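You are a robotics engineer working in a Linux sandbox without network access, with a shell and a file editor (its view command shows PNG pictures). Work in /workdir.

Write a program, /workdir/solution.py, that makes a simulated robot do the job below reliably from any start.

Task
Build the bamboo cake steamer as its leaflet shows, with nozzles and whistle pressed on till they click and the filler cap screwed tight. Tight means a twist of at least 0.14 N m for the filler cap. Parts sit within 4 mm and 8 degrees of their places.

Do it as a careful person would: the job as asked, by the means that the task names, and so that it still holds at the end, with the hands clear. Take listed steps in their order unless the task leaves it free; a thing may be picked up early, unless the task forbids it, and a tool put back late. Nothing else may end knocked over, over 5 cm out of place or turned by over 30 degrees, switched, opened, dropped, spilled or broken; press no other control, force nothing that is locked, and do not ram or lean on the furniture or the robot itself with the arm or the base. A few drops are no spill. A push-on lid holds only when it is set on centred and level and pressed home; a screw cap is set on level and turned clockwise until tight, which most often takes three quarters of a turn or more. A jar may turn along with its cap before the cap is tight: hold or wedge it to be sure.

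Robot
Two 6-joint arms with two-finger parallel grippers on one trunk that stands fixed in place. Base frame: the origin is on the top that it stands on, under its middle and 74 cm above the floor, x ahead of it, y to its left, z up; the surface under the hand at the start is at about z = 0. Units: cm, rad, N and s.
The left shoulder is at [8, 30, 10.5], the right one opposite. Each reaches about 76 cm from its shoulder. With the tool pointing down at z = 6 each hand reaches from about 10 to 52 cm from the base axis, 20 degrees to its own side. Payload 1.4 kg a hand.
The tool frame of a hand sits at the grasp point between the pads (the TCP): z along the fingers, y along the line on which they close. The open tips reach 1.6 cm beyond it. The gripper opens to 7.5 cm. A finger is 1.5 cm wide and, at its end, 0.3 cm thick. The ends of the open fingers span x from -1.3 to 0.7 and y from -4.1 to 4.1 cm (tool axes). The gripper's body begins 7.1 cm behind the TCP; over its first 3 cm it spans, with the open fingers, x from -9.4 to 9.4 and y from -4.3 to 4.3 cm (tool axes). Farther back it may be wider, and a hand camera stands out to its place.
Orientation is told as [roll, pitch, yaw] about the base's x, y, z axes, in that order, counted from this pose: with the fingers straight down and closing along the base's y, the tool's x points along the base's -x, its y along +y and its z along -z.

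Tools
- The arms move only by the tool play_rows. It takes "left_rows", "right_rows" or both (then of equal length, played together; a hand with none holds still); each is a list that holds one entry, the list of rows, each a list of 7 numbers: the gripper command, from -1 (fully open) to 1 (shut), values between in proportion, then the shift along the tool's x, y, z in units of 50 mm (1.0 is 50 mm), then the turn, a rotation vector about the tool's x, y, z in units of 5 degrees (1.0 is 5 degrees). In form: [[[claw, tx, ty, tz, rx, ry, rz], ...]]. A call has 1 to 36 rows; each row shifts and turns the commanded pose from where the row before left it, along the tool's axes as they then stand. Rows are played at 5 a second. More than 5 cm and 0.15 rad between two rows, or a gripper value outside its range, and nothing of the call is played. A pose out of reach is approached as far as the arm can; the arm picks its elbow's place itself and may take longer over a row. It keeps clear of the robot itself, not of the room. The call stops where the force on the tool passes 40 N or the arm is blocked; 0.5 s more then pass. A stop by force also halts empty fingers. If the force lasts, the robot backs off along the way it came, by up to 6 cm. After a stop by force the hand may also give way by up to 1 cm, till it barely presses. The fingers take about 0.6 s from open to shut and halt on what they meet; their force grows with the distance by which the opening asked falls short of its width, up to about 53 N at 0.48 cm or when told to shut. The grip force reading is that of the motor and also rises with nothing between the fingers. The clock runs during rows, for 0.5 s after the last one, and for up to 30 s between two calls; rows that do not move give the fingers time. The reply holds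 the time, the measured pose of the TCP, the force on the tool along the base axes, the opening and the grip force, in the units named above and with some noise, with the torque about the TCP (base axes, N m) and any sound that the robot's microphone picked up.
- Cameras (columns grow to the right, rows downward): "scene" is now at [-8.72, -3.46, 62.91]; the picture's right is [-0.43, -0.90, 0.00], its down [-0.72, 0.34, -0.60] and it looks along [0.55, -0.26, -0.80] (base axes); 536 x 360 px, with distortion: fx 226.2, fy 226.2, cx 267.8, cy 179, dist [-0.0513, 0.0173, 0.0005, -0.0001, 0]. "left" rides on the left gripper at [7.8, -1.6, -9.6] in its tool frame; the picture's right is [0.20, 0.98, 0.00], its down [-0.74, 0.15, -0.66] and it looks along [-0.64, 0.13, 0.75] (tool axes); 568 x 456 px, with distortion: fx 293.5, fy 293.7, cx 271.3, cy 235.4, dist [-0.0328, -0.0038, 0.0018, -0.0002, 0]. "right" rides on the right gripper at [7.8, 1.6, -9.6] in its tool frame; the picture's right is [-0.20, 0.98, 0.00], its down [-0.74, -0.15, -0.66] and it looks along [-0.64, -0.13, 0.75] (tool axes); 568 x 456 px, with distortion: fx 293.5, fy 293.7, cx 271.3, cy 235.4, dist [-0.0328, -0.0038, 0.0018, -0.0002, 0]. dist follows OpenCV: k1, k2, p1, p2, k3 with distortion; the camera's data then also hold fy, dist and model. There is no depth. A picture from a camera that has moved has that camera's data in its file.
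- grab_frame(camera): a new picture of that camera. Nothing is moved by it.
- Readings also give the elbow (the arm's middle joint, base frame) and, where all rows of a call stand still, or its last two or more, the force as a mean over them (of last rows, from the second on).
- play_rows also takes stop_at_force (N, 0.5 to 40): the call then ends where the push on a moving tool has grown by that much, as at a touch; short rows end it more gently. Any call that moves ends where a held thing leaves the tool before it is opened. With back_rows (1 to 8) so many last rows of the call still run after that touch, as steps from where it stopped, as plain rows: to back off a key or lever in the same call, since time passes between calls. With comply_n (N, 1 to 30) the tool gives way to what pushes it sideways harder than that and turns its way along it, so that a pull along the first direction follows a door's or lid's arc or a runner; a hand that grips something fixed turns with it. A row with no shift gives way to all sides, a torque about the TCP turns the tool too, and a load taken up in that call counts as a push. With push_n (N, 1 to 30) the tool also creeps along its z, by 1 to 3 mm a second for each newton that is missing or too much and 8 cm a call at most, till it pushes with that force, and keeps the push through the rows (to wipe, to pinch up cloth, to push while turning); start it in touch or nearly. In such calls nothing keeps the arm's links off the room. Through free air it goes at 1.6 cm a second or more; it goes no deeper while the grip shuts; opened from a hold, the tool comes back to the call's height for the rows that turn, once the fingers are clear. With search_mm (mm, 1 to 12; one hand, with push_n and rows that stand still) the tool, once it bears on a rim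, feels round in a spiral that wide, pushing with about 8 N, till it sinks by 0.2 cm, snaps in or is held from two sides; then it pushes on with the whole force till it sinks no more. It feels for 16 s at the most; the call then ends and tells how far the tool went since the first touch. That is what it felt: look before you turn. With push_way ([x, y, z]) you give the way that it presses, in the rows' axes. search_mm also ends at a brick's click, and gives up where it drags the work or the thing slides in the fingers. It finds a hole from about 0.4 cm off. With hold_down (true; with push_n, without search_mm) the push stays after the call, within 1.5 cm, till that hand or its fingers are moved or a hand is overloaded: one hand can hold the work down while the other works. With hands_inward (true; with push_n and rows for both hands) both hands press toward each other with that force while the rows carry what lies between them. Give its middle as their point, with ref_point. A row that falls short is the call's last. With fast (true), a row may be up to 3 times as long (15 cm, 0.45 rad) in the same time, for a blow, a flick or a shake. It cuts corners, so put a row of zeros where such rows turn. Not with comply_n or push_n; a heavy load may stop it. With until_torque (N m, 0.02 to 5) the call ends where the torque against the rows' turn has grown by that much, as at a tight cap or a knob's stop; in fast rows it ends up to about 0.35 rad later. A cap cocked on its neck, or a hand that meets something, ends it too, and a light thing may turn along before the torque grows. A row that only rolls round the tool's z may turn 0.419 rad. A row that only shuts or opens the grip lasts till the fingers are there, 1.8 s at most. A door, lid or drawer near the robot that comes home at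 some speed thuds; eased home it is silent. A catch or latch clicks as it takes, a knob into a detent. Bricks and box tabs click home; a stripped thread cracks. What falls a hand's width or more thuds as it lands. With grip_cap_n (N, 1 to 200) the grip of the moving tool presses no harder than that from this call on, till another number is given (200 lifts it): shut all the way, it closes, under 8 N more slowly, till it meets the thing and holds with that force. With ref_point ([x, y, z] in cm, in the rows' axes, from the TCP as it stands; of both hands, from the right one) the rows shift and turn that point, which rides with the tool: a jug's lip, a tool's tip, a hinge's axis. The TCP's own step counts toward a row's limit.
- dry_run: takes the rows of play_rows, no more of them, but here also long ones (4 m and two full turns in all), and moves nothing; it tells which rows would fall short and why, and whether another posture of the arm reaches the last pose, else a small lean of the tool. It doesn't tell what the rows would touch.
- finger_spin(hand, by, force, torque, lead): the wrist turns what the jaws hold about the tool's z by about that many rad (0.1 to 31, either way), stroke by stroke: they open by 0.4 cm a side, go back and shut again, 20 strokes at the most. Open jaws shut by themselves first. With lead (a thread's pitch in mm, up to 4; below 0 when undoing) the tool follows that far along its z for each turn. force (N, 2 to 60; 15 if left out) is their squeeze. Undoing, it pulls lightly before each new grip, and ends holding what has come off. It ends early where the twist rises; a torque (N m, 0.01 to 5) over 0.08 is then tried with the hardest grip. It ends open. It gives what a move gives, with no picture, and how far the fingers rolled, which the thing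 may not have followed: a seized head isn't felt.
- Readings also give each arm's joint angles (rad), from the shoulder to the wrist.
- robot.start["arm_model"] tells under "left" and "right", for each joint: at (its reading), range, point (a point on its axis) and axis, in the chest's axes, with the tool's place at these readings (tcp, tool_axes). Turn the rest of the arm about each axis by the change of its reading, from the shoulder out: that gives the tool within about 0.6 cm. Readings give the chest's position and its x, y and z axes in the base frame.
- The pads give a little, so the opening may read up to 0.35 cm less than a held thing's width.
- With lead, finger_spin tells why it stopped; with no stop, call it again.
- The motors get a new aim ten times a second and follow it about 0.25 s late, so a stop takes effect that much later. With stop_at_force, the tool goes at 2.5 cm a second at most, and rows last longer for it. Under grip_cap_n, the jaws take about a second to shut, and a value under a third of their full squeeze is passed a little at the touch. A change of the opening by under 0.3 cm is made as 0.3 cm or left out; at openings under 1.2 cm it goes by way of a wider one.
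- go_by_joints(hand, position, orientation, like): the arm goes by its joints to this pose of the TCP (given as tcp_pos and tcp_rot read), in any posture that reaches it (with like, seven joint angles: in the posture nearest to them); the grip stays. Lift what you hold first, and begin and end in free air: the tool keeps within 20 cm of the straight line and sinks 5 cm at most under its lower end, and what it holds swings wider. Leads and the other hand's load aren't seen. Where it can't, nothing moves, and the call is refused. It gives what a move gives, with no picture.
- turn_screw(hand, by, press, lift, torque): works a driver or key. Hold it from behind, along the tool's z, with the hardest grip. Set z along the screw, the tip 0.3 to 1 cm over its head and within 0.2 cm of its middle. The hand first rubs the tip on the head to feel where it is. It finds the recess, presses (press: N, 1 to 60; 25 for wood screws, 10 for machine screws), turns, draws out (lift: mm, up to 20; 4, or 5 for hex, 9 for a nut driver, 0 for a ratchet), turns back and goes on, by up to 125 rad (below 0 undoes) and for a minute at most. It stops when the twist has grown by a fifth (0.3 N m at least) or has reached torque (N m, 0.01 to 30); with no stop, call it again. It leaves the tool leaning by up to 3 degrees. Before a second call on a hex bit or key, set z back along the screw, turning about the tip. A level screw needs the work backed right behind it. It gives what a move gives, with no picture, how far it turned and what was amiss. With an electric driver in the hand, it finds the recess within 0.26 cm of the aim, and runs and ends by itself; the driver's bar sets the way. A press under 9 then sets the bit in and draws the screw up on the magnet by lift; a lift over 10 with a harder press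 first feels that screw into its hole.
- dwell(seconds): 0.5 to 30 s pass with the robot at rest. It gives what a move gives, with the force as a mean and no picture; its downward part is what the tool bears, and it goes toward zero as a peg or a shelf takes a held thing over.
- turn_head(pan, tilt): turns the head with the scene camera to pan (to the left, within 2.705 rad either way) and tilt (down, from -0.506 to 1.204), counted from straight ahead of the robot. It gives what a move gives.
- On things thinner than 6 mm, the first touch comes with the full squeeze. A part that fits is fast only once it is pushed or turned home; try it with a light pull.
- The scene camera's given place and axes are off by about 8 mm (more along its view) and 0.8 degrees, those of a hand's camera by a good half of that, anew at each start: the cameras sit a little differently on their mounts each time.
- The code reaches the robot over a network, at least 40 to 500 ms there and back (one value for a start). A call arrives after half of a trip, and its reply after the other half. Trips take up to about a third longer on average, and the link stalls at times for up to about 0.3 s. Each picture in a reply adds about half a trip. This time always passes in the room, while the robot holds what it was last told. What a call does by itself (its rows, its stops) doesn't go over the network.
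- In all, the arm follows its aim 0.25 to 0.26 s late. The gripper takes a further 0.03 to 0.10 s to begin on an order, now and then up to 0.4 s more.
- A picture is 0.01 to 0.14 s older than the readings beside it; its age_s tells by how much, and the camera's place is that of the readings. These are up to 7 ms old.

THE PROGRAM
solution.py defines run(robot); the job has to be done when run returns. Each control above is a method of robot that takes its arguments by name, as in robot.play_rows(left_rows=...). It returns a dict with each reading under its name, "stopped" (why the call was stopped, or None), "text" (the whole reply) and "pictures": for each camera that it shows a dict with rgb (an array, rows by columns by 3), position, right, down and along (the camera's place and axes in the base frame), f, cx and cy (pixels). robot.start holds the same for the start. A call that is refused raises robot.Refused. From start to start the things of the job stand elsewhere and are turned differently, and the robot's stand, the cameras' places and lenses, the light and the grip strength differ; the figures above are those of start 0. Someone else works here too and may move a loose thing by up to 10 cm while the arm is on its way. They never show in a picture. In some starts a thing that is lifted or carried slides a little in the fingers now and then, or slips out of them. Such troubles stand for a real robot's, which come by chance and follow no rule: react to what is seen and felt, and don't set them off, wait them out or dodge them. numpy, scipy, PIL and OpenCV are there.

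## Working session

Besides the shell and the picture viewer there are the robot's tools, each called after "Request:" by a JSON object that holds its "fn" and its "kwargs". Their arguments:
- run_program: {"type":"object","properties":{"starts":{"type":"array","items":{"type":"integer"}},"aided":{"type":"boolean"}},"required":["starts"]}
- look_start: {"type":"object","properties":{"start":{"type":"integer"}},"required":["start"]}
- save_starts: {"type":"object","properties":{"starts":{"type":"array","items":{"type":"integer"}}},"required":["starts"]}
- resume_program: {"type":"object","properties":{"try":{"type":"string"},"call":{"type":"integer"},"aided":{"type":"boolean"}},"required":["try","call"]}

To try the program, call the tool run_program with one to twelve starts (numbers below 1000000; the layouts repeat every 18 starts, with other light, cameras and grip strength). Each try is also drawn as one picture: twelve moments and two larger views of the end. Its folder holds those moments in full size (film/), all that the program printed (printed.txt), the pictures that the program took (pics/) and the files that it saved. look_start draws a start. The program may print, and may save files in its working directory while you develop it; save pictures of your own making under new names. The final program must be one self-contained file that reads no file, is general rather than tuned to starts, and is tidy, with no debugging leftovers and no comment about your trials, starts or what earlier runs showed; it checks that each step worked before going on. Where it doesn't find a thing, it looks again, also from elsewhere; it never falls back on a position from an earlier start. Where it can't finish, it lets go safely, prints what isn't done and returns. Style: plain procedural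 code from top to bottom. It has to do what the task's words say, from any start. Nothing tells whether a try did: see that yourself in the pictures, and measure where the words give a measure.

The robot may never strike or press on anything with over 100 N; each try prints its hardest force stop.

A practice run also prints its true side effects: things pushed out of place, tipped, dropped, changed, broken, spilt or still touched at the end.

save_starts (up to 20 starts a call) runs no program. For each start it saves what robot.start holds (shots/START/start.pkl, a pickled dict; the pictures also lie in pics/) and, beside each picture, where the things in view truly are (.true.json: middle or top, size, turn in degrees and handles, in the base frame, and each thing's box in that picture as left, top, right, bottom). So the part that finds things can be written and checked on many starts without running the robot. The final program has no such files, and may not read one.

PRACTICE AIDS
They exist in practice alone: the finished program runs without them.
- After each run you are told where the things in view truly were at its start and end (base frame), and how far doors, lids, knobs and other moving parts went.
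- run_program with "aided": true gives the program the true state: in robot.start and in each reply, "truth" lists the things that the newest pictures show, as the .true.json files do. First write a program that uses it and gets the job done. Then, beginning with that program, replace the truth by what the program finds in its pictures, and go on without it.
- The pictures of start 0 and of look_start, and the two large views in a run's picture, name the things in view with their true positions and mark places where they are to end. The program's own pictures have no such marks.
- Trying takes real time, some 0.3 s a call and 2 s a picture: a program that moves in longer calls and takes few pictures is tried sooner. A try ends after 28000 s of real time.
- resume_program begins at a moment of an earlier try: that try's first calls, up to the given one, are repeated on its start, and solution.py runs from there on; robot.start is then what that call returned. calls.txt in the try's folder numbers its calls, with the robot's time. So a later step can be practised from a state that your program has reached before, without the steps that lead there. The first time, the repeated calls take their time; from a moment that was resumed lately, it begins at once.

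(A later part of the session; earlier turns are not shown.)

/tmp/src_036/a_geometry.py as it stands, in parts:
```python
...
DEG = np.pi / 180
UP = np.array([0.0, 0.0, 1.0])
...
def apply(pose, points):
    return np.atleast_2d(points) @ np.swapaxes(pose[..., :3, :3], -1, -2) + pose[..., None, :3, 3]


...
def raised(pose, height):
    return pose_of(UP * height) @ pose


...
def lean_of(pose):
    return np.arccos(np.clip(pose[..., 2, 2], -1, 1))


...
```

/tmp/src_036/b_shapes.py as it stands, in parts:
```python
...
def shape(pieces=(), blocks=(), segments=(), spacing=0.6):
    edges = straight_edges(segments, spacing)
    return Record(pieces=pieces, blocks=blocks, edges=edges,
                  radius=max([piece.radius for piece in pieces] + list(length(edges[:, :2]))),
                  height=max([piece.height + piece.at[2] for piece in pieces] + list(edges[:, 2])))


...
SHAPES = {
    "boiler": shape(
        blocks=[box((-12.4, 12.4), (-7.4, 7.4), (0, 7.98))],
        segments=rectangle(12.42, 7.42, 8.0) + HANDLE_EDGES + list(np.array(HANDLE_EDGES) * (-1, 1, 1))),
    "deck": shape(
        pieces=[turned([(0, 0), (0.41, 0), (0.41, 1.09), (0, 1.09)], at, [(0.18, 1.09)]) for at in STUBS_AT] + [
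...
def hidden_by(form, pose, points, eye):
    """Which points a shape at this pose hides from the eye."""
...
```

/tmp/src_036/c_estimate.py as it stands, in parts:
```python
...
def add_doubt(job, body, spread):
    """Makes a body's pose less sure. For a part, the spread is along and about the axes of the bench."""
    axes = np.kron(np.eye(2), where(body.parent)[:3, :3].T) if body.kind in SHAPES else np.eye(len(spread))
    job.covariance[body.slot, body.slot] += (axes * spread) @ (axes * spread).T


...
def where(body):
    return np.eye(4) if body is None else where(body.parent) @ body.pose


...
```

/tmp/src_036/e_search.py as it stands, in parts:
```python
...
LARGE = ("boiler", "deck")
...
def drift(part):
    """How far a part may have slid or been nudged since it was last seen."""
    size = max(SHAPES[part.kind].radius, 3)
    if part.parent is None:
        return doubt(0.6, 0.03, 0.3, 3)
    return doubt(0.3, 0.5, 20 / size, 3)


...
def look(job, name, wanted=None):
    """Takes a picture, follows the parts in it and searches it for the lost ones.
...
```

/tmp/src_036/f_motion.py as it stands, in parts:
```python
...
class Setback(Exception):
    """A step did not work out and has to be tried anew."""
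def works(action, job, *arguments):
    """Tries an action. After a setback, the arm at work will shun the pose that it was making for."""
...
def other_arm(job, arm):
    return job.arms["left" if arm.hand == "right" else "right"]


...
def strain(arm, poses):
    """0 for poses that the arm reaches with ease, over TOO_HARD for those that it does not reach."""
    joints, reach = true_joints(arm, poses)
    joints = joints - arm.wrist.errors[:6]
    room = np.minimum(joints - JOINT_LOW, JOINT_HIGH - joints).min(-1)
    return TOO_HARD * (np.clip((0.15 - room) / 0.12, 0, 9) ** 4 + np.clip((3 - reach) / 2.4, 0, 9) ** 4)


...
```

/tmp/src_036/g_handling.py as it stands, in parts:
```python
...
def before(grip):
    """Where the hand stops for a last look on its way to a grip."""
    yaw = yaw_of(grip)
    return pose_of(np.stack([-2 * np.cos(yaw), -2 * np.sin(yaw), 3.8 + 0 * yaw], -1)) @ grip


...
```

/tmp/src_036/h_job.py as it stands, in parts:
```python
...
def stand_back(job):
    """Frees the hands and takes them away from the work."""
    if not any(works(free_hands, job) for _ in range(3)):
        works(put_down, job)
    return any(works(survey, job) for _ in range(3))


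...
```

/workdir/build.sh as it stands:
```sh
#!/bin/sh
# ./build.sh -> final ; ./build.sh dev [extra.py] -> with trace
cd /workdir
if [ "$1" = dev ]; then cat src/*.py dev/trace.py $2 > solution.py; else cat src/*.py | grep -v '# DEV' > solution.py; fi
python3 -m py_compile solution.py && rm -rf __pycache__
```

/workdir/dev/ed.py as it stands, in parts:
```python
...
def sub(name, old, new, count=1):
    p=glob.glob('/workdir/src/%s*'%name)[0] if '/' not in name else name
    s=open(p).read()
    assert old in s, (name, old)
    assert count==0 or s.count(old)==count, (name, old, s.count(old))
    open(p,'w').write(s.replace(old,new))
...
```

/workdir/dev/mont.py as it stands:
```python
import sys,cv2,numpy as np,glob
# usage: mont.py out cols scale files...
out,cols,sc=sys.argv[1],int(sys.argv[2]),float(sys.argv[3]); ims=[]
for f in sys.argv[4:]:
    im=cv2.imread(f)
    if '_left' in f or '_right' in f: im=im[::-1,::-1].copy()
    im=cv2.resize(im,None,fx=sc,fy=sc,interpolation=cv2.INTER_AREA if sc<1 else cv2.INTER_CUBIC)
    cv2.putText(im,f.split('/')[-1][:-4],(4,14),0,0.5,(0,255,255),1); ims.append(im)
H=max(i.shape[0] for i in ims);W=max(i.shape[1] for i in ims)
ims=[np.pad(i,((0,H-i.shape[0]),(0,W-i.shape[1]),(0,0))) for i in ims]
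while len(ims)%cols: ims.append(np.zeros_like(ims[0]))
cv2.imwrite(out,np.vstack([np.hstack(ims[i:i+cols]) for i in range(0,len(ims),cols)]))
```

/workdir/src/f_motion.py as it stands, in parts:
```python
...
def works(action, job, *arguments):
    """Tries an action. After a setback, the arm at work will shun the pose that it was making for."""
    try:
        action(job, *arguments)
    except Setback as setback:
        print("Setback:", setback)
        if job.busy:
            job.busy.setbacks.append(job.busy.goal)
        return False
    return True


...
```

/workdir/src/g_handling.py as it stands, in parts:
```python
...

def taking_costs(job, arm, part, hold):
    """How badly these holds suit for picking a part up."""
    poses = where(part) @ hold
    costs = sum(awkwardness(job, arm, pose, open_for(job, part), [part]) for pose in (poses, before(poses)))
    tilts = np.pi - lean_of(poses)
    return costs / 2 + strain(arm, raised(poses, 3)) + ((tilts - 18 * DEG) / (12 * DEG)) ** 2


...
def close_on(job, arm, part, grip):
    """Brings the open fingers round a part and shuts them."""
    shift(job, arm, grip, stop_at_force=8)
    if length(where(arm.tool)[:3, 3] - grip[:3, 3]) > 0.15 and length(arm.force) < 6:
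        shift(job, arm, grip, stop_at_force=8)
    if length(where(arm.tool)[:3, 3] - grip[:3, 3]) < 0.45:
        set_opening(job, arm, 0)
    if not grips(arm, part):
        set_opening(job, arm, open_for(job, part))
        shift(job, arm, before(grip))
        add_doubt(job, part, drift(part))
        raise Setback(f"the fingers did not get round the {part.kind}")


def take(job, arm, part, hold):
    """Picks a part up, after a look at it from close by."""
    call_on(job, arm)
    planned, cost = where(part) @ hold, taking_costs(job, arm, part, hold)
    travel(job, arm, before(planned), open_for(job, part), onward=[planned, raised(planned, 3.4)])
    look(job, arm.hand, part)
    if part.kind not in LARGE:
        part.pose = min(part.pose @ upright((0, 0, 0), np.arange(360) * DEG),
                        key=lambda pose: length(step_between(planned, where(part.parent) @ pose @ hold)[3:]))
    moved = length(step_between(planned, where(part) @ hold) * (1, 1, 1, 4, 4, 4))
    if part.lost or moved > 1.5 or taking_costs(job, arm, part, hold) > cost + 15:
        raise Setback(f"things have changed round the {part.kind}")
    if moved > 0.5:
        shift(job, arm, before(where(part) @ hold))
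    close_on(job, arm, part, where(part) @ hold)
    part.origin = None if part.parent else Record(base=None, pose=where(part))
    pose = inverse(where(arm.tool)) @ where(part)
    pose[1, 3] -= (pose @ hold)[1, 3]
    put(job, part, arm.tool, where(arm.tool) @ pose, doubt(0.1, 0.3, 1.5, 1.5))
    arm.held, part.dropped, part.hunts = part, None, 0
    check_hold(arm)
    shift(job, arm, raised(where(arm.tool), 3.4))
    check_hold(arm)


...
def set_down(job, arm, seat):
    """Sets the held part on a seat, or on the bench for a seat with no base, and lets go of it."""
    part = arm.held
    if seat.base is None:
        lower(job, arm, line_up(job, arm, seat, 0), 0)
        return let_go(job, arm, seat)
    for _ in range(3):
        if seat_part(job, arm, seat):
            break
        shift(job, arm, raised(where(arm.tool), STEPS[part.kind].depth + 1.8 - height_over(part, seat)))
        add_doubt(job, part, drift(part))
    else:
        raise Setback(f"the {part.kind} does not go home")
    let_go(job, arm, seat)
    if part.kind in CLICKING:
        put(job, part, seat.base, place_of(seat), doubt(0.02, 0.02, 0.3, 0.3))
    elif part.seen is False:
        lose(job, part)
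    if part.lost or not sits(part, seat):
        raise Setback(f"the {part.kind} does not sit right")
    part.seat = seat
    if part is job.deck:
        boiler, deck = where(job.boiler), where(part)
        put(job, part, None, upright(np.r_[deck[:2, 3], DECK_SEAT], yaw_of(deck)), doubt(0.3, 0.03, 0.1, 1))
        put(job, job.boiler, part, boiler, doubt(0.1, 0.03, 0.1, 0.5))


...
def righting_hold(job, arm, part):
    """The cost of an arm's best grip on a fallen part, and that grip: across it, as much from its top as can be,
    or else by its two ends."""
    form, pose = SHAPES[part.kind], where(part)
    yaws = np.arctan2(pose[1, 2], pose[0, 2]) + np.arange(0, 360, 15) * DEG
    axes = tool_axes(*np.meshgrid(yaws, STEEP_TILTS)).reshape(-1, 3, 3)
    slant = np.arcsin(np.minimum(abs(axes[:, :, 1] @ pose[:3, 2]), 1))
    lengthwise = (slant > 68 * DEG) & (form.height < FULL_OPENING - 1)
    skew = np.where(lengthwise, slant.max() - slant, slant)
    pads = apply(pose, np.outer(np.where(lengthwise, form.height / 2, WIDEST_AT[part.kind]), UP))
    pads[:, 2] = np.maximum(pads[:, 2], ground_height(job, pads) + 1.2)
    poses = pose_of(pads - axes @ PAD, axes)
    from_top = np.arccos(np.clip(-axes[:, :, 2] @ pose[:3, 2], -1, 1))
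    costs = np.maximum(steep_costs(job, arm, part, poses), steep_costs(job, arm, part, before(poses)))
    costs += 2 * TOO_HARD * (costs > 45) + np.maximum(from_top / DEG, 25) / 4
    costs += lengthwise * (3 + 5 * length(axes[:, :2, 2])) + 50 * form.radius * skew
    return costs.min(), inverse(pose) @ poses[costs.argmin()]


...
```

```bash
cd /workdir && ./build.sh; cat dev/ev.sh; grep -n -E "DROP|Setback|TAKE|SETBACK" runs/036_start169/out.txt | head -50 | cut -c1-220; echo; grep -n -E "DROP|Setback|TAKE|SETBACK" runs/036_start181/out.txt | head -20 | cut -c1-220
```

```text
#!/bin/sh
# ev.sh RUN from to : events of a run between two calls
awk -v a=$2 -v b=$3 '{ if (match($0,/#[0-9]+ /)) n=substr($0,RSTART+1,RLENGTH-2)+0; if (n>=a && n<=b) print }' /workdir/runs/$1/out.txt | grep -E "====|HUNT|SETBACK|TAKE|LOOK.*\+|^ *rel|BARRED|WAY|limit at|out of reach|lowered" | sed -E "s/ [a-z]{3}[0-9]+:-?[0-9]+\/[0-9]+//g; s/ \?[a-z0-9]+:-?[0-9]+//g; s/ lost:.*//; s/ cpu [0-9]+//; s/ M \[[^]]*\]//; s/([0-9]\.[0-9])[0-9]/\1/g; s/ +/ /g; s/\(the readings.*//" | cut -c1-${W:-150} | paste -sd'|'
106: TAKE right dec1 (26.65 5.01 0.41 y-83 l0.0) grip (27.82 4.84 4.36 y87 l160.0)
150: TAKE right whi4 (47.77 -58.65 0.40 y-0 l0.0) grip (47.50 -58.49 5.34 y-30 l160.0)
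195: TAKE right cap2 (47.77 -50.58 0.39 y1 l0.0) grip (47.51 -50.44 2.94 y-29 l160.0)
209:  ==== DROP cap2 122 row 8 of 15
212:  SETBACK the cap has slipped out of the fingers
230: TAKE right cap2 (42.91 -35.44 -0.00 y-0 l0.0) grip (42.81 -35.32 2.59 y-50 l170.0)
237:  SETBACK things have changed round the cap
251: TAKE right cap2 (42.94 -35.49 -0.00 y-0 l0.0) grip (42.84 -35.37 2.58 y-50 l170.0)
258:  SETBACK things have changed round the cap
275: TAKE right cap2 (42.64 -35.79 2.26 y-1 l171.4) grip (42.76 -35.81 2.07 y-74 l164.0)
282:  SETBACK things have changed round the cap
296: TAKE right cap2 (42.93 -35.47 -0.00 y0 l0.0) grip (42.93 -35.92 2.48 y90 l150.0)
311:  SETBACK the fingers did not get round the cap
318: TAKE right cap2 (42.89 -35.41 0.01 y0 l0.0) grip (42.66 -35.80 2.49 y60 l150.0)
333:  SETBACK the fingers did not get round the cap
341: TAKE right cap2 (43.00 -35.35 0.00 y0 l0.1) grip (42.88 -35.25 2.59 y-40 l170.0)
348:  SETBACK things have changed round the cap
362: TAKE right cap2 (43.02 -35.49 -0.00 y0 l0.0) grip (42.80 -35.88 2.48 y60 l150.0)
377:  SETBACK the fingers did not get round the cap
384: TAKE right cap2 (43.03 -35.49 -0.00 y0 l0.0) grip (42.88 -35.44 2.58 y-20 l170.0)
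391:  SETBACK things have changed round the cap
405: TAKE right cap2 (43.00 -35.49 -0.00 y0 l0.0) grip (43.00 -35.94 2.48 y90 l150.0)
420:  SETBACK the fingers did not get round the cap
427: TAKE right cap2 (42.94 -35.49 0.00 y0 l0.0) grip (42.87 -35.36 2.59 y-60 l170.0)
434:  SETBACK things have changed round the cap
448: TAKE right cap2 (42.98 -35.50 -0.00 y0 l0.0) grip (42.98 -35.95 2.48 y90 l150.0)
463:  SETBACK the fingers did not get round the cap
470: TAKE right cap2 (42.99 -35.50 -0.01 y0 l0.0) grip (42.84 -35.47 2.58 y-10 l170.0)
474:  SETBACK there is no clear way for the arm
479: TAKE right cap2 (42.99 -35.50 -0.01 y0 l0.0) grip (42.62 -35.95 2.38 y50 l140.0)
492:  SETBACK the fingers did not get round the cap
500: TAKE right cap2 (43.14 -35.30 0.00 y0 l0.0) grip (43.04 -35.18 2.59 y-50 l170.0)
507:  SETBACK things have changed round the cap
580: SETBACK a cap is nowhere to be seen
593: SETBACK no arm gets the cap to its place
610: SETBACK no arm gets at the fallen cap
683: SETBACK a cap is nowhere to be seen
756: SETBACK a cap is nowhere to be seen
829: SETBACK a cap is nowhere to be seen
902: SETBACK a cap is nowhere to be seen
932: TAKE right cap2 (43.01 -35.58 -0.00 y-0 l0.0) grip (42.91 -36.15 2.39 y80 l140.0)
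948:  ==== DROP cap2 577 row 3 of 36
952:  SETBACK the cap has slipped out of the fingers
980: TAKE right cap2 (42.00 -36.38 -0.00 y0 l0.0) grip (41.90 -36.95 2.39 y80 l140.0)
1028: SETBACK no arm can turn the cap
1034: SETBACK no arm can turn the cap
1038: SETBACK no arm can turn the cap
1042: SETBACK no arm can turn the cap
1046: SETBACK no arm can turn the cap
1050: SETBACK no arm can turn the cap

74: TAKE left dec1 (25.98 49.19 0.40 y-88 l0.0) grip (26.88 49.17 4.35 y12 l160.0)
119: TAKE right whi4 (48.37 -12.81 0.40 y-0 l0.0) grip (47.94 -12.96 5.28 y20 l150.0)
170: TAKE left cap2 (48.20 -4.90 0.40 y1 l0.0) grip (47.90 -4.67 2.91 y-39 l155.0)
189:  ==== DROP cap2 108 row 8 of 20
192:  SETBACK the cap has slipped out of the fingers
239: SETBACK a cap is nowhere to be seen
261: TAKE left cap2 (45.61 9.91 1.55 y-101 l76.7) grip (45.33 8.82 2.71 y-11 l176.0)
267:  SETBACK there is no clear way for the arm
275: SETBACK the cap does not lie as it seemed to
296: SETBACK no arm gets at the fallen cap
380: TAKE left tub17 (47.92 18.41 0.01 y-1 l0.0) grip (47.77 18.36 5.80 y19 l170.0)
422: SETBACK a cap is nowhere to be seen
504: SETBACK a cap is nowhere to be seen
585: SETBACK a cap is nowhere to be seen
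670: SETBACK a cap is nowhere to be seen
754: SETBACK a cap is nowhere to be seen
839: SETBACK a cap is nowhere to be seen
923: SETBACK a cap is nowhere to be seen
1010: SETBACK a cap is nowhere to be seen
1096: SETBACK a cap is nowhere to be seen
```

View /workdir/runs/036_start181/film.png

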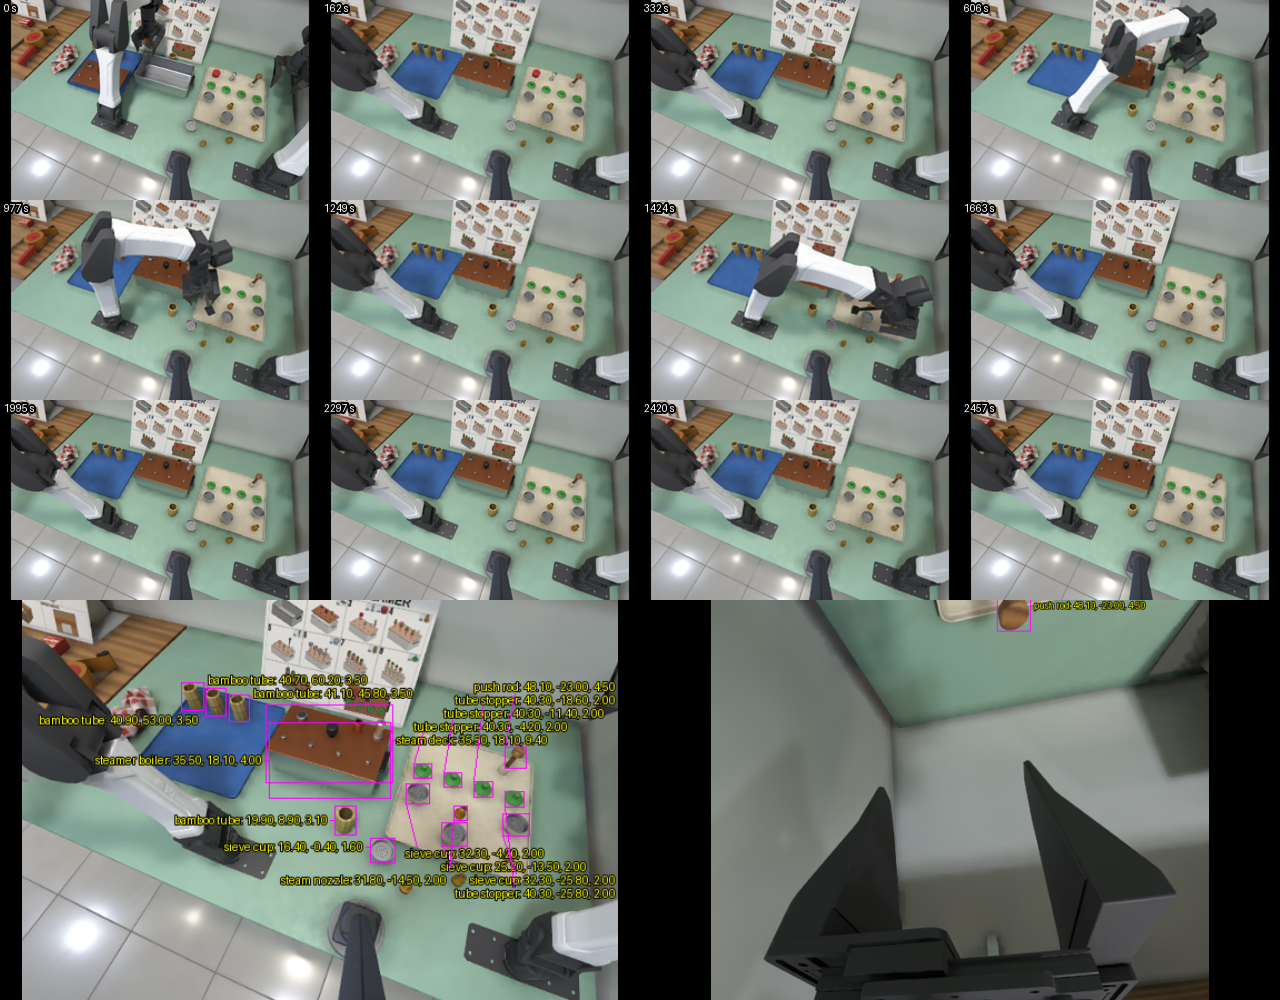

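```bash
cd /workdir && sed -n '226,237p;292,311p' runs/036_start169/out.txt | cut -c1-260; echo; sed -n '255,300p' runs/036_start181/out.txt | grep -E "LOOK|TAKE|SETB|WAY|HUNT|BARR" | cut -c1-260
```

```text
 #132 LOOK right cup12:78/0 sto6:61/0 sto10:66/0 sto14:60/0 noz7:61/0 noz15:64/0 +cap2:15(42.91 -35.44 -0.00 y-0 l0.0) lost: []
    truth boi0 d[-0.2  -0.31 -0.04] z[0.0, 8.0] T0
==== FIT cap call 132 cpu 75
 plan 23.9 (37.38 -29.89 8.88 y170 l0.0)
 TAKE right cap2 (42.91 -35.44 -0.00 y-0 l0.0) grip (42.81 -35.32 2.59 y-50 l170.0)
  #133 t331 play r n3  [38.81, -38.58, 13.01] F [-1.0, 0.2, 0.3] M [0.02, 0.0, 0.0] o 5.18 g 0.0  
       trail [ 0.2   0.03 -0.08] [-0.37 -0.04 -0.23] tool (38.51 -38.99 13.08 y-70 l164.9) 
  #135 t335 play r n9  [41.9, -33.45, 6.2] F [-0.2, -0.4, -0.1] M [0.0, 0.02, 0.01] o 5.18 g 0.2  
       trail [ 0.13 -0.17 -0.1 ] [-0.02 -0.31 -0.18] tool (41.66 -33.96 6.28 y-50 l169.8) 
  #136 LOOK right dec1:77/2 cup12:74/0 noz11:54/0 noz15:55/0 ?cap2:-45 lost: ['cap2']
     truth boi0 d[-0.2  -0.31 -0.02] z[0.0, 8.0] T0
  SETBACK things have changed round the cap
 #168 LOOK right cup12:69/2 sto6:75/0 sto10:79/0 noz11:75/1 +cap2:2(42.93 -35.47 -0.00 y0 l0.0) lost: []
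    truth boi0 d[-0.19 -0.3  -0.02] z[0.0, 8.0] T0
==== FIT cap call 168 cpu 104
 plan 48.2 (37.38 -29.89 8.89 y170 l0.1)
 TAKE right cap2 (42.93 -35.47 -0.00 y0 l0.0) grip (42.93 -35.92 2.48 y90 l150.0)
  #169 t426 play r n3  [32.3, -42.32, 11.04] F [-0.9, 0.3, 0.0] M [-0.02, 0.01, -0.02] o 5.18 g 0.0  
       trail [ 0.04 -0.12 -0.01] [-0.14 -0.02 -0.41] tool (31.92 -42.72 11.02 y28 l165.0) 
  #171 t431 play r n15  [43.1, -37.46, 6.26] F [-0.1, 0.3, -0.4] M [-0.03, 0.03, 0.02] o 5.18 g 0.0  
       trail [-0.05 -0.12  0.04] [-0.26 -0.11 -0.27] tool (42.86 -38.01 6.34 y90 l150.2) 
  #172 LOOK right dec1:65/2 cap2:62/4 lost: []
     truth boi0 d[-0.19 -0.3  -0.03] z[0.0, 8.0] T0
  #173 t435 play r n5 {'stop_at_force': 8} [43.25, -35.96, 3.62] F [-0.9, 0.5, 0.7] M [0.03, 0.01, -0.01] o 5.18 g 0.1 stopped in row 4 (right hand): TOUCH 
       trail [0. 0. 0.] [0. 0. 0.] tool (43.08 -36.55 3.64 y90 l150.3) 
  #174 t436 play r n3 {'stop_at_force': 8} [43.19, -35.96, 3.41] F [1.0, -0.7, 0.2] M [-0.03, 0.02, -0.03] o 5.18 g 0.0 stopped in row 2 (right hand): TOUCH 
       trail [0. 0. 0.] [0. 0. 0.] tool (43.02 -36.54 3.43 y90 l150.3) 
  #175 t438 play r n3  [43.18, -35.96, 3.4] F [0.4, -0.1, 0.3] M [-0.04, 0.04, 0.01] o 5.18 g 0.0  
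       trail [-0.01  0.   -0.01] [ 0.   -0.   -0.11] tool (43.01 -36.54 3.42 y90 l150.3) 
  #176 t439 play r n4  [43.06, -37.19, 6.27] F [-0.1, 0.9, -0.3] M [-0.01, 0.02, -0.01] o 5.18 g 0.1  
       trail [-0.03  0.09 -0.01] [ 0.17  0.01 -0.16] tool (42.86 -37.76 6.30 y90 l149.8) 
  SETBACK the fingers did not get round the cap

 #155 LOOK right dec1:66/5 cap2:59/3 tub17:84/1 whi4:54/1 lost: []
 TAKE left cap2 (45.61 9.91 1.55 y-101 l76.7) grip (45.33 8.82 2.71 y-11 l176.0)
  WAY False [0.92 0.   0.59]
  SETBACK there is no clear way for the arm
#159 LOOK scene dec1:57/2 cup20:66/0 cup16:66/0 cup8:72/0 cup12:70/0 sto18:61/0 sto14:61/0 sto6:64/0 sto10:65/0 tub17:52/0 tub5:78/0 tub9:79/0 tub13:74/1 noz15:59/0 noz19:57/0 noz7:61/0 noz11:56/0 rod3:50/0 whi4:28/0 lost: []
 #162 LOOK left dec1:71/0 tub17:80/0 cap2:21/3 cap2:21/1 cup8:78/0 sto18:63/0 whi4:68/0 ?cap2:-57 lost: ['cap2']
 SETBACK the cap does not lie as it seemed to
#165 LOOK scene dec1:57/2 cup20:66/0 cup16:65/0 cup8:74/0 cup12:69/0 sto18:59/0 sto14:61/0 sto6:64/0 sto10:65/0 tub17:53/0 tub5:79/0 tub9:78/0 tub13:73/1 noz15:58/0 noz19:56/0 noz7:59/0 noz11:57/0 rod3:51/0 whi4:29/1 ?cap2:-100 lost: ['cap2']
HUNT cap2
 #166 LOOK scene dec1:57/2 cup20:66/0 cup16:68/0 cup8:73/0 cup12:70/0 sto18:57/0 sto14:61/0 sto6:64/0 sto10:64/0 tub17:52/0 tub5:79/0 tub9:79/0 tub13:73/1 noz15:58/0 noz19:57/0 noz7:61/0 noz11:57/0 rod3:52/0 whi4:29/1 ?cap2:-100 lost: ['cap2']
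 #169 LOOK right dec1:65/0 tub17:82/0 whi4:63/0 ?cap2:-4 lost: ['cap2']
 #172 LOOK right dec1:64/1 cup8:72/0 sto18:72/1 tub17:79/0 whi4:52/0 +cap2:1(45.35 9.26 1.69 y-102 l78.0) lost: []
 #175 LOOK right dec1:64/1 cap2:58/2 tub17:82/0 whi4:53/0 lost: []
 SETBACK no arm gets at the fallen cap
#178 LOOK scene dec1:57/2 cup20:65/0 cup16:67/0 cup8:74/0 cup12:70/0 sto18:59/0 sto14:61/0 sto6:66/0 sto10:63/0 tub17:52/0 tub5:78/0 tub9:79/0 tub13:73/1 noz15:58/0 noz19:57/0 noz7:61/0 noz11:55/0 rod3:49/0 whi4:29/1 ?cap2:-100 lost: ['cap2']
```

```bash
cd /workdir && cat dev/ov.py | head -30; python3 dev/ov.py 036_start169 3 0.9 132 136 168 172 && cp v/a.png v/b.png; python3 dev/ov.py 036_start181 3 0.9 155 162 175; python3 dev/mont.py v/c.png 1 1 v/b.png v/a.png
```

```text
import sys,cv2,numpy as np,glob,pickle,os
# usage: ov.py run cols scale n1 n2 ... (n or n:crop) -> v/a.png ; env RAW=1 no overlay, CROP=x0,y0,x1,y1 (upright picture)
run,cols,sc=glob.glob('/workdir/runs/'+sys.argv[1])[0],int(sys.argv[2]),float(sys.argv[3]); ims=[]
ns=[]
looks=sorted(int(f.split('_')[-1][:-4]) for f in glob.glob(run+'/ov_*.pkl'))
files=sorted((f for f in glob.glob(run+'/pics/*.png') if '/000_' not in f),key=lambda f:int(f.split('/')[-1].split('_')[0]))
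if len(files)!=len(looks): print('counts',len(files),len(looks))
F=dict(zip(looks[::-1],files[::-1]))
for a in sys.argv[4:]:
    lo,hi=(a.split('-')*2)[:2]; ns+=[n for n in range(int(lo),int(hi)+1) if n in F]
for n in ns:
    f=F[n]; im=cv2.resize(cv2.imread(f),None,fx=sc,fy=sc,interpolation=cv2.INTER_AREA if sc<1 else cv2.INTER_CUBIC)
    if os.path.exists(run+'/ov_%03d.pkl'%n) and not os.environ.get('RAW'):
        for u in pickle.load(open(run+'/ov_%03d.pkl'%n,'rb')):
            for x in u.astype(float)[::1 if sc>1.2 else 2]: cv2.circle(im,tuple(np.round(((x+.5)*sc-.5)*8).astype(int).tolist()),3,(0,255,255),-1,cv2.LINE_AA,3)
    if 'scene' not in f: im=im[::-1,::-1].copy()
    if os.environ.get('CROP'): x0,y0,x1,y1=[int(sc*int(a)) for a in os.environ['CROP'].split(',')]; im=im[y0:y1,x0:x1].copy()
    cv2.putText(im,str(n),(4,14),0,0.5,(0,255,255),1); ims.append(im)
H=max(i.shape[0] for i in ims);W=max(i.shape[1] for i in ims)
ims=[np.pad(i,((0,H-i.shape[0]),(0,W-i.shape[1]),(0,0))) for i in ims]
while len(ims)%cols: ims.append(np.zeros_like(ims[0]))
cv2.imwrite(os.environ.get('OUT','/workdir/v/a.png'),np.vstack([np.hstack(ims[i:i+cols]) for i in range(0,len(ims),cols)]))
```

View /workdir/v/b.png

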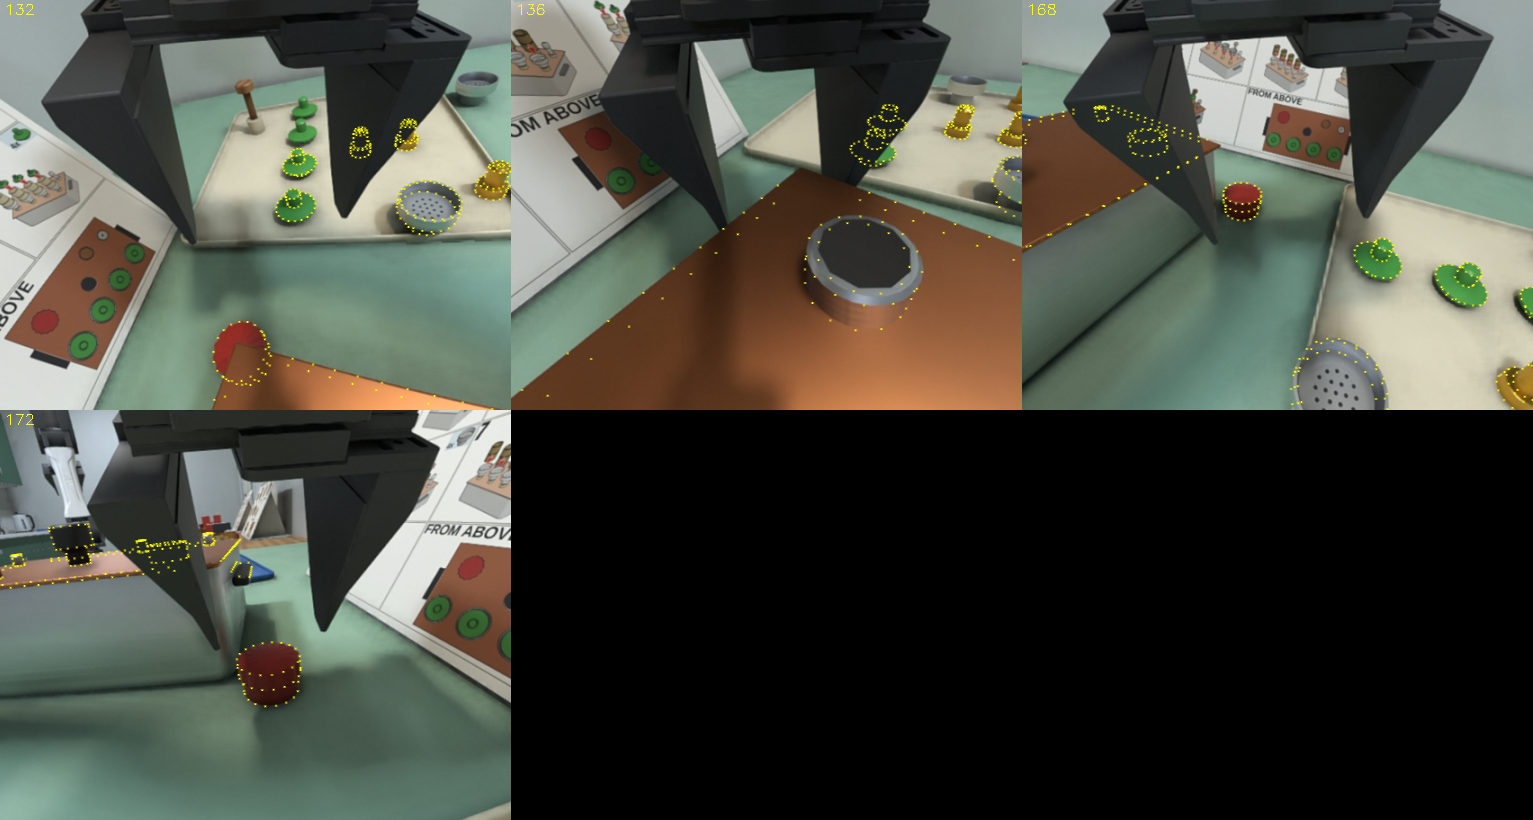

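View /workdir/v/a.png

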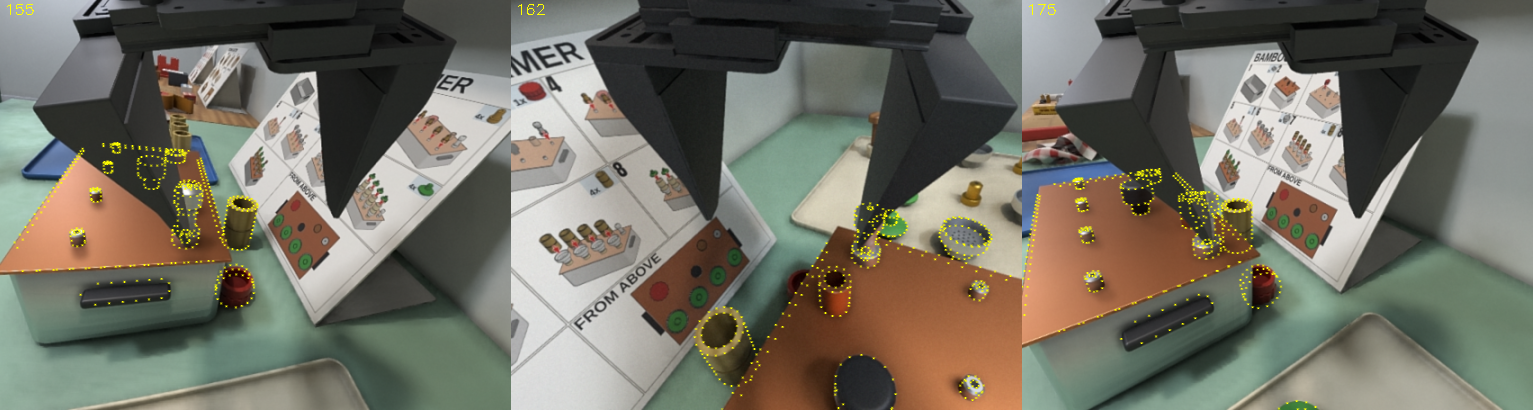

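```bash
cd /workdir && grep -n "setbacks" src/*.py; grep -n "def hidden_by" -A26 src/b_shapes.py; grep -n "def lose" -A18 src/*.py; dev/ev.sh 036_start172 200 330 | tr '|' '\n' | grep -n -B8 -A3 "cut short" | cut -c1-200; grep -B6 "cut short" runs/036_start172/out.txt | cut -c1-330
```

```text
src/c_estimate.py:157:                                      opening=start[hand + "_opening"], force=np.zeros(3), goal=reading, setbacks=[])
src/f_motion.py:28:            job.busy.setbacks.append(job.busy.goal)
src/f_motion.py:288:    for pose in arm.setbacks:
src/h_job.py:129:    costs += sum(6 * (length((spots - pose[:3, 3])[:, :2]) < 6) for arm in arms for pose in arm.setbacks)
162:def hidden_by(form, pose, points, eye):
163-    """Which points a shape at this pose hides from the eye."""
164-    points, eye = apply(inverse(pose), points), apply(inverse(pose), eye)
165-    rays = unit(eye - points)
166-    hit = np.zeros(len(points), bool)
167-    for planes in form.blocks:
168-        hit |= behind_block(planes, points, rays) & behind_block(planes, eye + 0 * points, -rays)
169-    for piece in form.pieces:
170-        middle = piece.at + UP * piece.height / 2
171-        near = length(np.cross(middle - points, rays)) < np.hypot(piece.radius, piece.height / 2)
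172-        near &= np.sum((middle - eye) * rays, 1) < 0
173-        if near.any():
174-            hit[near] |= behind_piece(piece, points[near] - piece.at, rays[near])
175-    return hit
176-
177-
178-def gap_to(form, pose, points):
179-    """How far each point is from a shape at this pose."""
180-    points = apply(inverse(pose), points)
181-    gaps = [np.max(points @ planes[:, :3].T + planes[:, 3], axis=-1) for planes in form.blocks]
182-    for piece in form.pieces:
183-        local = points - piece.at
184-        gaps.append(np.maximum(length(local[..., :2]) - piece.radius,
185-                               abs(local[..., 2] - piece.height / 2) - piece.height / 2))
186-    return np.min(gaps, axis=0)
187-
188-
src/c_estimate.py:54:def lose(job, part):
src/c_estimate.py-55-    """Gives a part's place up as unknown. One that merely stood on its seat has fallen off, with all that it bore."""
src/c_estimate.py-56-    if part.seat and part.kind in STACKED:
src/c_estimate.py-57-        for rider in job.parts:
src/c_estimate.py-58-            if rider.parent is part:
src/c_estimate.py-59-                lose(job, rider)
src/c_estimate.py-60-        part.seat, part.dropped = None, [where(part)[:3, 3]] * 2
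src/c_estimate.py-61-    put(job, part, None, where(part), np.zeros(6))
src/c_estimate.py-62-    part.lost = True
src/c_estimate.py-63-    job.vacated[part.kind].append(part.pose[:3, 3].copy())
src/c_estimate.py-64-
src/c_estimate.py-65-
src/c_estimate.py-66-def rides_on(body, base):
src/c_estimate.py-67-    return body is not None and (body is base or rides_on(body.parent, base))
src/c_estimate.py-68-
src/c_estimate.py-69-
src/c_estimate.py-70-def known(body):
src/c_estimate.py-71-    return body is None or not body.lost and known(body.parent)
src/c_estimate.py-72-
       trail [ 0.19 -0.19  0.04] [0.23 0.25 0.02] tool (10.20 -6.82 3.10 y-85 l165.1) 
  #350 t676 play l n4  [9.77, -7.48, 6.9] F [0.4, -0.2, -1.3] M [0.0, 0.0, 0.01] o 4.68 g 51.1  
       trail [ 0.18 -0.31 -0.01] [0.32 0.27 0.02] tool (10.19 -6.93 6.44 y-86 l165.2) held (10.21 -7.18 3.33 y5 l0.1)
 LINE UP
  #352 t679 play l n18  [18.32, -5.99, 14.83] F [-0.4, 0.9, 0.3] M [-0.06, 0.03, -0.07] o 0.0 g 39.1 stopped in row 7 (left hand): the held thing left the tool 
       trail [0. 0. 0.] [0. 0. 0.] tool (18.59 -5.38 14.48 y-72 l164.2) held (18.69 -5.67 11.38 y18 l0.9)
  SETBACK a move was cut short
```

```bash
cd /workdir && for r in 171 176 184 195; do echo == $r; grep -B9 -E "SETBACK (things have|the fingers did)" runs/036_start$r/out.txt | grep -E "TAKE|LOOK|SETB|TOUCH| play.* o [0-9.]+ g [0-9]{2}" | sed -E 's/ M \[[^]]*\]//' | cut -c1-230; done
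```

```text
== 171
 TAKE right noz7 (24.11 -19.49 0.43 y-1 l0.1) grip (23.83 -19.59 3.77 y19 l160.1)
  #232 LOOK right dec1:88/2 cup8:67/0 cup12:68/0 sto10:52/0 sto6:62/0 sto18:62/0 noz7:10/10 noz7:15/1 cap2:72/1 noz15:61/1 rod3:59/0 ?noz7:-100 lost: ['noz7']
  SETBACK things have changed round the nozzle
  #524 LOOK left sto6:16/19 sto6:18/13 sto18:39/1 sto18:40/0 sto14:28/2 sto14:30/0 ?sto6:-1 lost: ['sto6']
  SETBACK things have changed round the stopper
== 176
 TAKE right whi4 (22.83 4.32 0.00 y4 l0.0) grip (22.76 3.74 4.79 y84 l140.0)
  #72 LOOK right dec1:52/0 noz15:79/3 whi4:2/0 whi4:5/2 tub13:52/2 tub13:52/0 ?whi4:-42 lost: ['whi4']
  SETBACK things have changed round the whistle
  #439 t884 play l n5 {'stop_at_force': 8} [45.18, 34.66, 4.81] F [0.7, -0.2, 0.0] o 7.49 g 0.0 stopped in row 3 (left hand): TOUCH 
  #440 t885 play l n3 {'stop_at_force': 8} [45.28, 34.51, 4.69] F [0.3, 0.0, 0.0] o 7.49 g 0.1 stopped in row 1 (left hand): TOUCH 
  SETBACK the fingers did not get round the tube
  #452 t912 play l n5 {'stop_at_force': 8} [45.41, 34.66, 4.54] F [0.0, -0.1, 0.6] o 7.49 g 0.1 stopped in row 3 (left hand): TOUCH 
  #453 t914 play l n3 {'stop_at_force': 8} [45.59, 34.47, 4.2] F [-0.1, 0.4, -0.9] o 7.49 g 0.0 stopped in row 2 (left hand): TOUCH 
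  SETBACK the fingers did not get round the tube
== 184
 #303 LOOK left cup12:51/19 tub17:87/1 lost: []
 TAKE left cup12 (49.59 18.90 1.34 y-22 l58.4) grip (51.02 18.34 3.34 y-22 l152.0)
  #307 LOOK left cup12:17/11 cup12:23/4 ?cup12:-15 lost: ['cup12']
  SETBACK things have changed round the cup
== 195
 TAKE right noz19 (25.45 -31.03 0.40 y0 l0.0) grip (25.23 -30.95 3.77 y-20 l165.0)
  #209 LOOK right cup16:76/1 cup12:62/2 sto14:67/1 sto10:65/0 noz19:8/6 noz19:13/5 +noz19:11(30.14 -26.98 0.40 y-0 l0.0) lost: []
  SETBACK things have changed round the nozzle
```

```bash
cd /workdir && python3 - <<'E'
exec(open('/workdir/dev/ed.py').read())
sub('f_','''            job.busy.setbacks.append(job.busy.goal)
''','''            job.busy.setbacks = job.busy.setbacks[-15:] + [job.busy.goal]
''')
sub('f_','the arm at work will shun the pose that it was making for."""','the arm at work shuns for a while the pose that it was making for."""')
sub('g_','''def taking_costs(job, arm, part, hold):''','''def behind_boiler(job, arm, part, poses):
    """At which tool poses the boiler hides a part from the hand's camera."""
    eyes, middle = (poses @ arm.mount)[..., :3, 3], apply(where(part), UP * SHAPES[part.kind].height / 2)
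    return hidden_by(SHAPES["boiler"], where(job.boiler), eyes.reshape(-1, 3), middle).reshape(eyes.shape[:-1])


def taking_costs(job, arm, part, hold):''')
sub('g_','''    tilts = np.pi - lean_of(poses)
    return costs / 2 + strain(arm, raised(poses, 3)) + ((tilts - 18 * DEG) / (12 * DEG)) ** 2
''','''    costs = costs / 2 + strain(arm, raised(poses, 3)) + 8 * behind_boiler(job, arm, part, before(poses))
    tilts = np.pi - lean_of(poses)
    return costs + ((tilts - 18 * DEG) / (12 * DEG)) ** 2
''')
sub('g_','''    look(job, arm.hand, part)
    if part.kind not in LARGE:''','''    look(job, arm.hand, None if behind_boiler(job, arm, part, where(arm.tool)) else part)
    if part.kind not in LARGE:''')
sub('g_','''        add_doubt(job, part, drift(part))
        raise Setback(f"the fingers did not get round''','''        add_doubt(job, part, drift(part))
        part.misses += 1
        raise Setback(f"the fingers did not get round''')
sub('g_','''    part.seat = seat
    if part is job.deck:''','''    part.seat = seat
    arm.setbacks, other_arm(job, arm).setbacks = [], []
    if part is job.deck:''')
sub('g_','''+ 50 * form.radius * skew
''','''+ 50 * form.radius * skew
    costs += 8 * behind_boiler(job, arm, part, before(poses))
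''')
E
grep -n '"boiler": shape' -A6 src/b_shapes.py; grep -n "misses" src/*.py; sed -n 1,200p dev/trace.py | grep -n "RESUME" | head; grep -n "RESUME" -B2 -A12 dev/trace.py | sed -n 1,60p
```

```text
75:    "boiler": shape(
76-        blocks=[box((-12.4, 12.4), (-7.4, 7.4), (0, 7.98))],
77-        segments=rectangle(12.42, 7.42, 8.0) + HANDLE_EDGES + list(np.array(HANDLE_EDGES) * (-1, 1, 1))),
78-    "deck": shape(
79-        pieces=[turned([(0, 0), (0.41, 0), (0.41, 1.09), (0, 1.09)], at, [(0.18, 1.09)]) for at in STUBS_AT] + [
80-            turned([(0, 0), (0.33, 0), (0.33, 0.92), (0, 0.92)], WHISTLE_AT),
81-            turned([(0, 0), (1.29, 0), (1.29, 1.08), (0, 1.08)], NECK_AT, [(1.03, 1.08)]),
src/c_estimate.py:17:                  slope=np.eye(6), errors=None, seat=None, lost=kind in SHAPES, seen=None, misses=0,
src/c_estimate.py:49:    body.lost, body.misses = False, 0
src/e_search.py:281:        part.misses = 0
src/e_search.py:329:                part.misses += 2 if part.kind in LARGE and name == "scene" else part.distance < 25
src/e_search.py:330:            if (part.misses > 1 and part.parent is None) or (part.misses > 2 and part.seat and part.kind in STACKED):
src/g_handling.py:96:        part.misses += 1
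84:        if RESUME:
85:            job = _S.job = _pk.load(open(RESUME, 'rb')); job.robot = _Robot(robot); _S.n = int(RESUME.split('_')[-1][:-4]); resumed(job)
92:RESUME = None
82-    t = _tm.time()
83-    try:
84:        if RESUME:
85:            job = _S.job = _pk.load(open(RESUME, 'rb')); job.robot = _Robot(robot); _S.n = int(RESUME.split('_')[-1][:-4]); resumed(job)
86-        else: _run(_Robot(robot))
87-    except Exception:
88-        say(_tb.format_exc()); print('CRASH', _tb.format_exc()[-90:])
89-    _pk.dump(_S.log, open('log.pkl', 'wb')); _ck(_S.job)
90-    st = dict(robot.start); st['pictures'] = {c: {a: b for a, b in p.items() if a != 'rgb'} for c, p in (st.get('pictures') or {}).items()}; _pk.dump(st, open('start.pkl', 'wb'))
91-    say('END calls %d clock %.0f real %.0f cpu %.0f' % (_S.n, _S.clock, _tm.time()-t, _tm.process_time()))
92:RESUME = None
93-_wrap('recognise', post=lambda r, job, *a: _S.fits.append('rec%s' % job.trials))
94-_wrap('clear_way', post=lambda r, job, *a: (r is None or job.overlap[0] > .003) and say('WAY', r is not None, np.array(job.overlap)))
95-_wrap('move_aside', pre=lambda job, part: say('==== ASIDE', _id(job, part)))
96-_wrap('sees', post=lambda r, job, arm, kind, *a: r or say('HUNT: unseen', arm.hand, kind))
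97-_wrap('stand_up', pre=lambda job, part: (say('==== STANDUP call', _S.n), _ck(job)), post=lambda r, job, part: say('rel', _p(part.pose), 'lost' * part.lost))
98-_wrap('righting_place', post=lambda r, job, arm: say('rel', _p(r), 'aim cost %.1f' % job.cost, 'tool', _p(carrying(arm.held, r))))
99-_wrap('next_step'); _wrap('stand_back')
```

```bash
cd /workdir && ls runs/036_start169/ck_*.pkl | sed 's/.*ck_//' | sort -n | head -20 | tr '\n' ' '; sed -n '128,138p' runs/036_start169/calls.txt | cut -c1-120; grep -l "RESUME" dev/*.py; grep -h -A8 "^RESUME" dev/r*.py 2>/dev/null | head -30
```

```text
72.pkl 95.pkl 114.pkl 132.pkl 143.pkl 154.pkl 168.pkl 179.pkl 190.pkl 201.pkl 212.pkl 223.pkl 234.pkl 245.pkl 256.pkl 258.pkl 268.pkl 324.pkl 331.pkl 338.pkl 128 317.5 s grab_frame
129 318.9 s grab_frame
130 321.5 s dry_run
131 325.9 s play_rows
132 326.4 s grab_frame
133 331.3 s play_rows
134 332.5 s dry_run
135 335.3 s play_rows
136 335.8 s grab_frame
137 339.4 s dry_run
138 344.3 s play_rows
dev/trace.py
dev/x2.py
```

```bash
cd /workdir && cat > dev/x7.py <<'E'
RESUME = '/workdir/runs/036_start169/ck_132.pkl'
def resumed(job):
    for _ in range(14):
        if job.tight: break
        if not works(next_step, job): stand_back(job)
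    print('tight', job.tight)
E
./build.sh dev dev/x7.py
```

```text
(no output)
```

Request:
{"fn": "resume_program", "kwargs": {"try": "036_start169", "call": 132, "aided": true}}

```text
start 169: the program ran to its end; ended at 446 s after 48 calls; force stops 0; side effects: none; picture: runs/037_start169/film.png
truly, at the start (base frame, cm): steamer boiler middle [29.8, -24.2, 4.0], turned -9.0 degrees; steam deck middle [26.7, 5.2, 2.6], turned -83.0 degrees; sieve cup middle [28.4, -46.9, 2.0], turned 95.0 degrees; bamboo tube middle [40.2, 17.8, 3.5], turned -83.0 degrees; tube stopper middle [40.3, -49.2, 2.0], turned -90.0 degrees; sieve cup middle [9.1, -47.7, 1.6], turned -161.0 degrees; bamboo tube middle [41.1, 10.6, 3.5], turned -83.0 degrees; tube stopper middle [40.3, -56.4, 2.0], turned -90.0 degrees; sieve cup middle [16.8, -68.7, 1.6], turned -169.0 degrees; bamboo tube middle [42.0, 3.5, 3.5], turned -83.0 degrees; tube stopper middle [40.3, -63.6, 2.0], turned -90.0 degrees; sieve cup middle [32.3, -70.8, 2.0], turned -90.0 degrees; bamboo tube middle [39.5, -4.1, 3.5], turned 123.0 degrees; tube stopper middle [40.3, -70.8, 2.0], turned -90.0 degrees; push rod middle [48.1, -68.0, 4.5], turned -90.0 degrees; steam nozzle middle [21.8, -50.4, 2.0], turned -30.0 degrees
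truly, at the end (base frame, cm): steamer boiler middle [29.8, -24.1, 4.0], turned -9.0 degrees; steam deck middle [29.8, -24.1, 9.4], turned 170.0 degrees; sieve cup middle [28.4, -46.9, 2.0], turned 95.0 degrees; bamboo tube middle [40.2, 17.8, 3.5], turned -83.0 degrees; tube stopper middle [40.3, -49.2, 2.0], turned -90.0 degrees; sieve cup middle [9.1, -47.7, 1.6], turned -161.0 degrees; bamboo tube middle [41.1, 10.6, 3.5], turned -83.0 degrees; tube stopper middle [40.3, -56.4, 2.0], turned -90.0 degrees; sieve cup middle [16.8, -68.7, 1.6], turned -169.0 degrees; bamboo tube middle [42.0, 3.5, 3.5], turned -83.0 degrees; tube stopper middle [40.3, -63.6, 2.0], turned -90.0 degrees; sieve cup middle [32.3, -70.8, 2.0], turned -90.0 degrees; bamboo tube middle [39.5, -4.1, 3.5], turned 123.0 degrees; tube stopper middle [40.3, -70.8, 2.0], turned -90.0 degrees; push rod middle [48.1, -68.0, 4.5], turned -90.0 degrees; steam nozzle middle [21.8, -50.4, 2.0], turned -31.0 degrees
tight True
```

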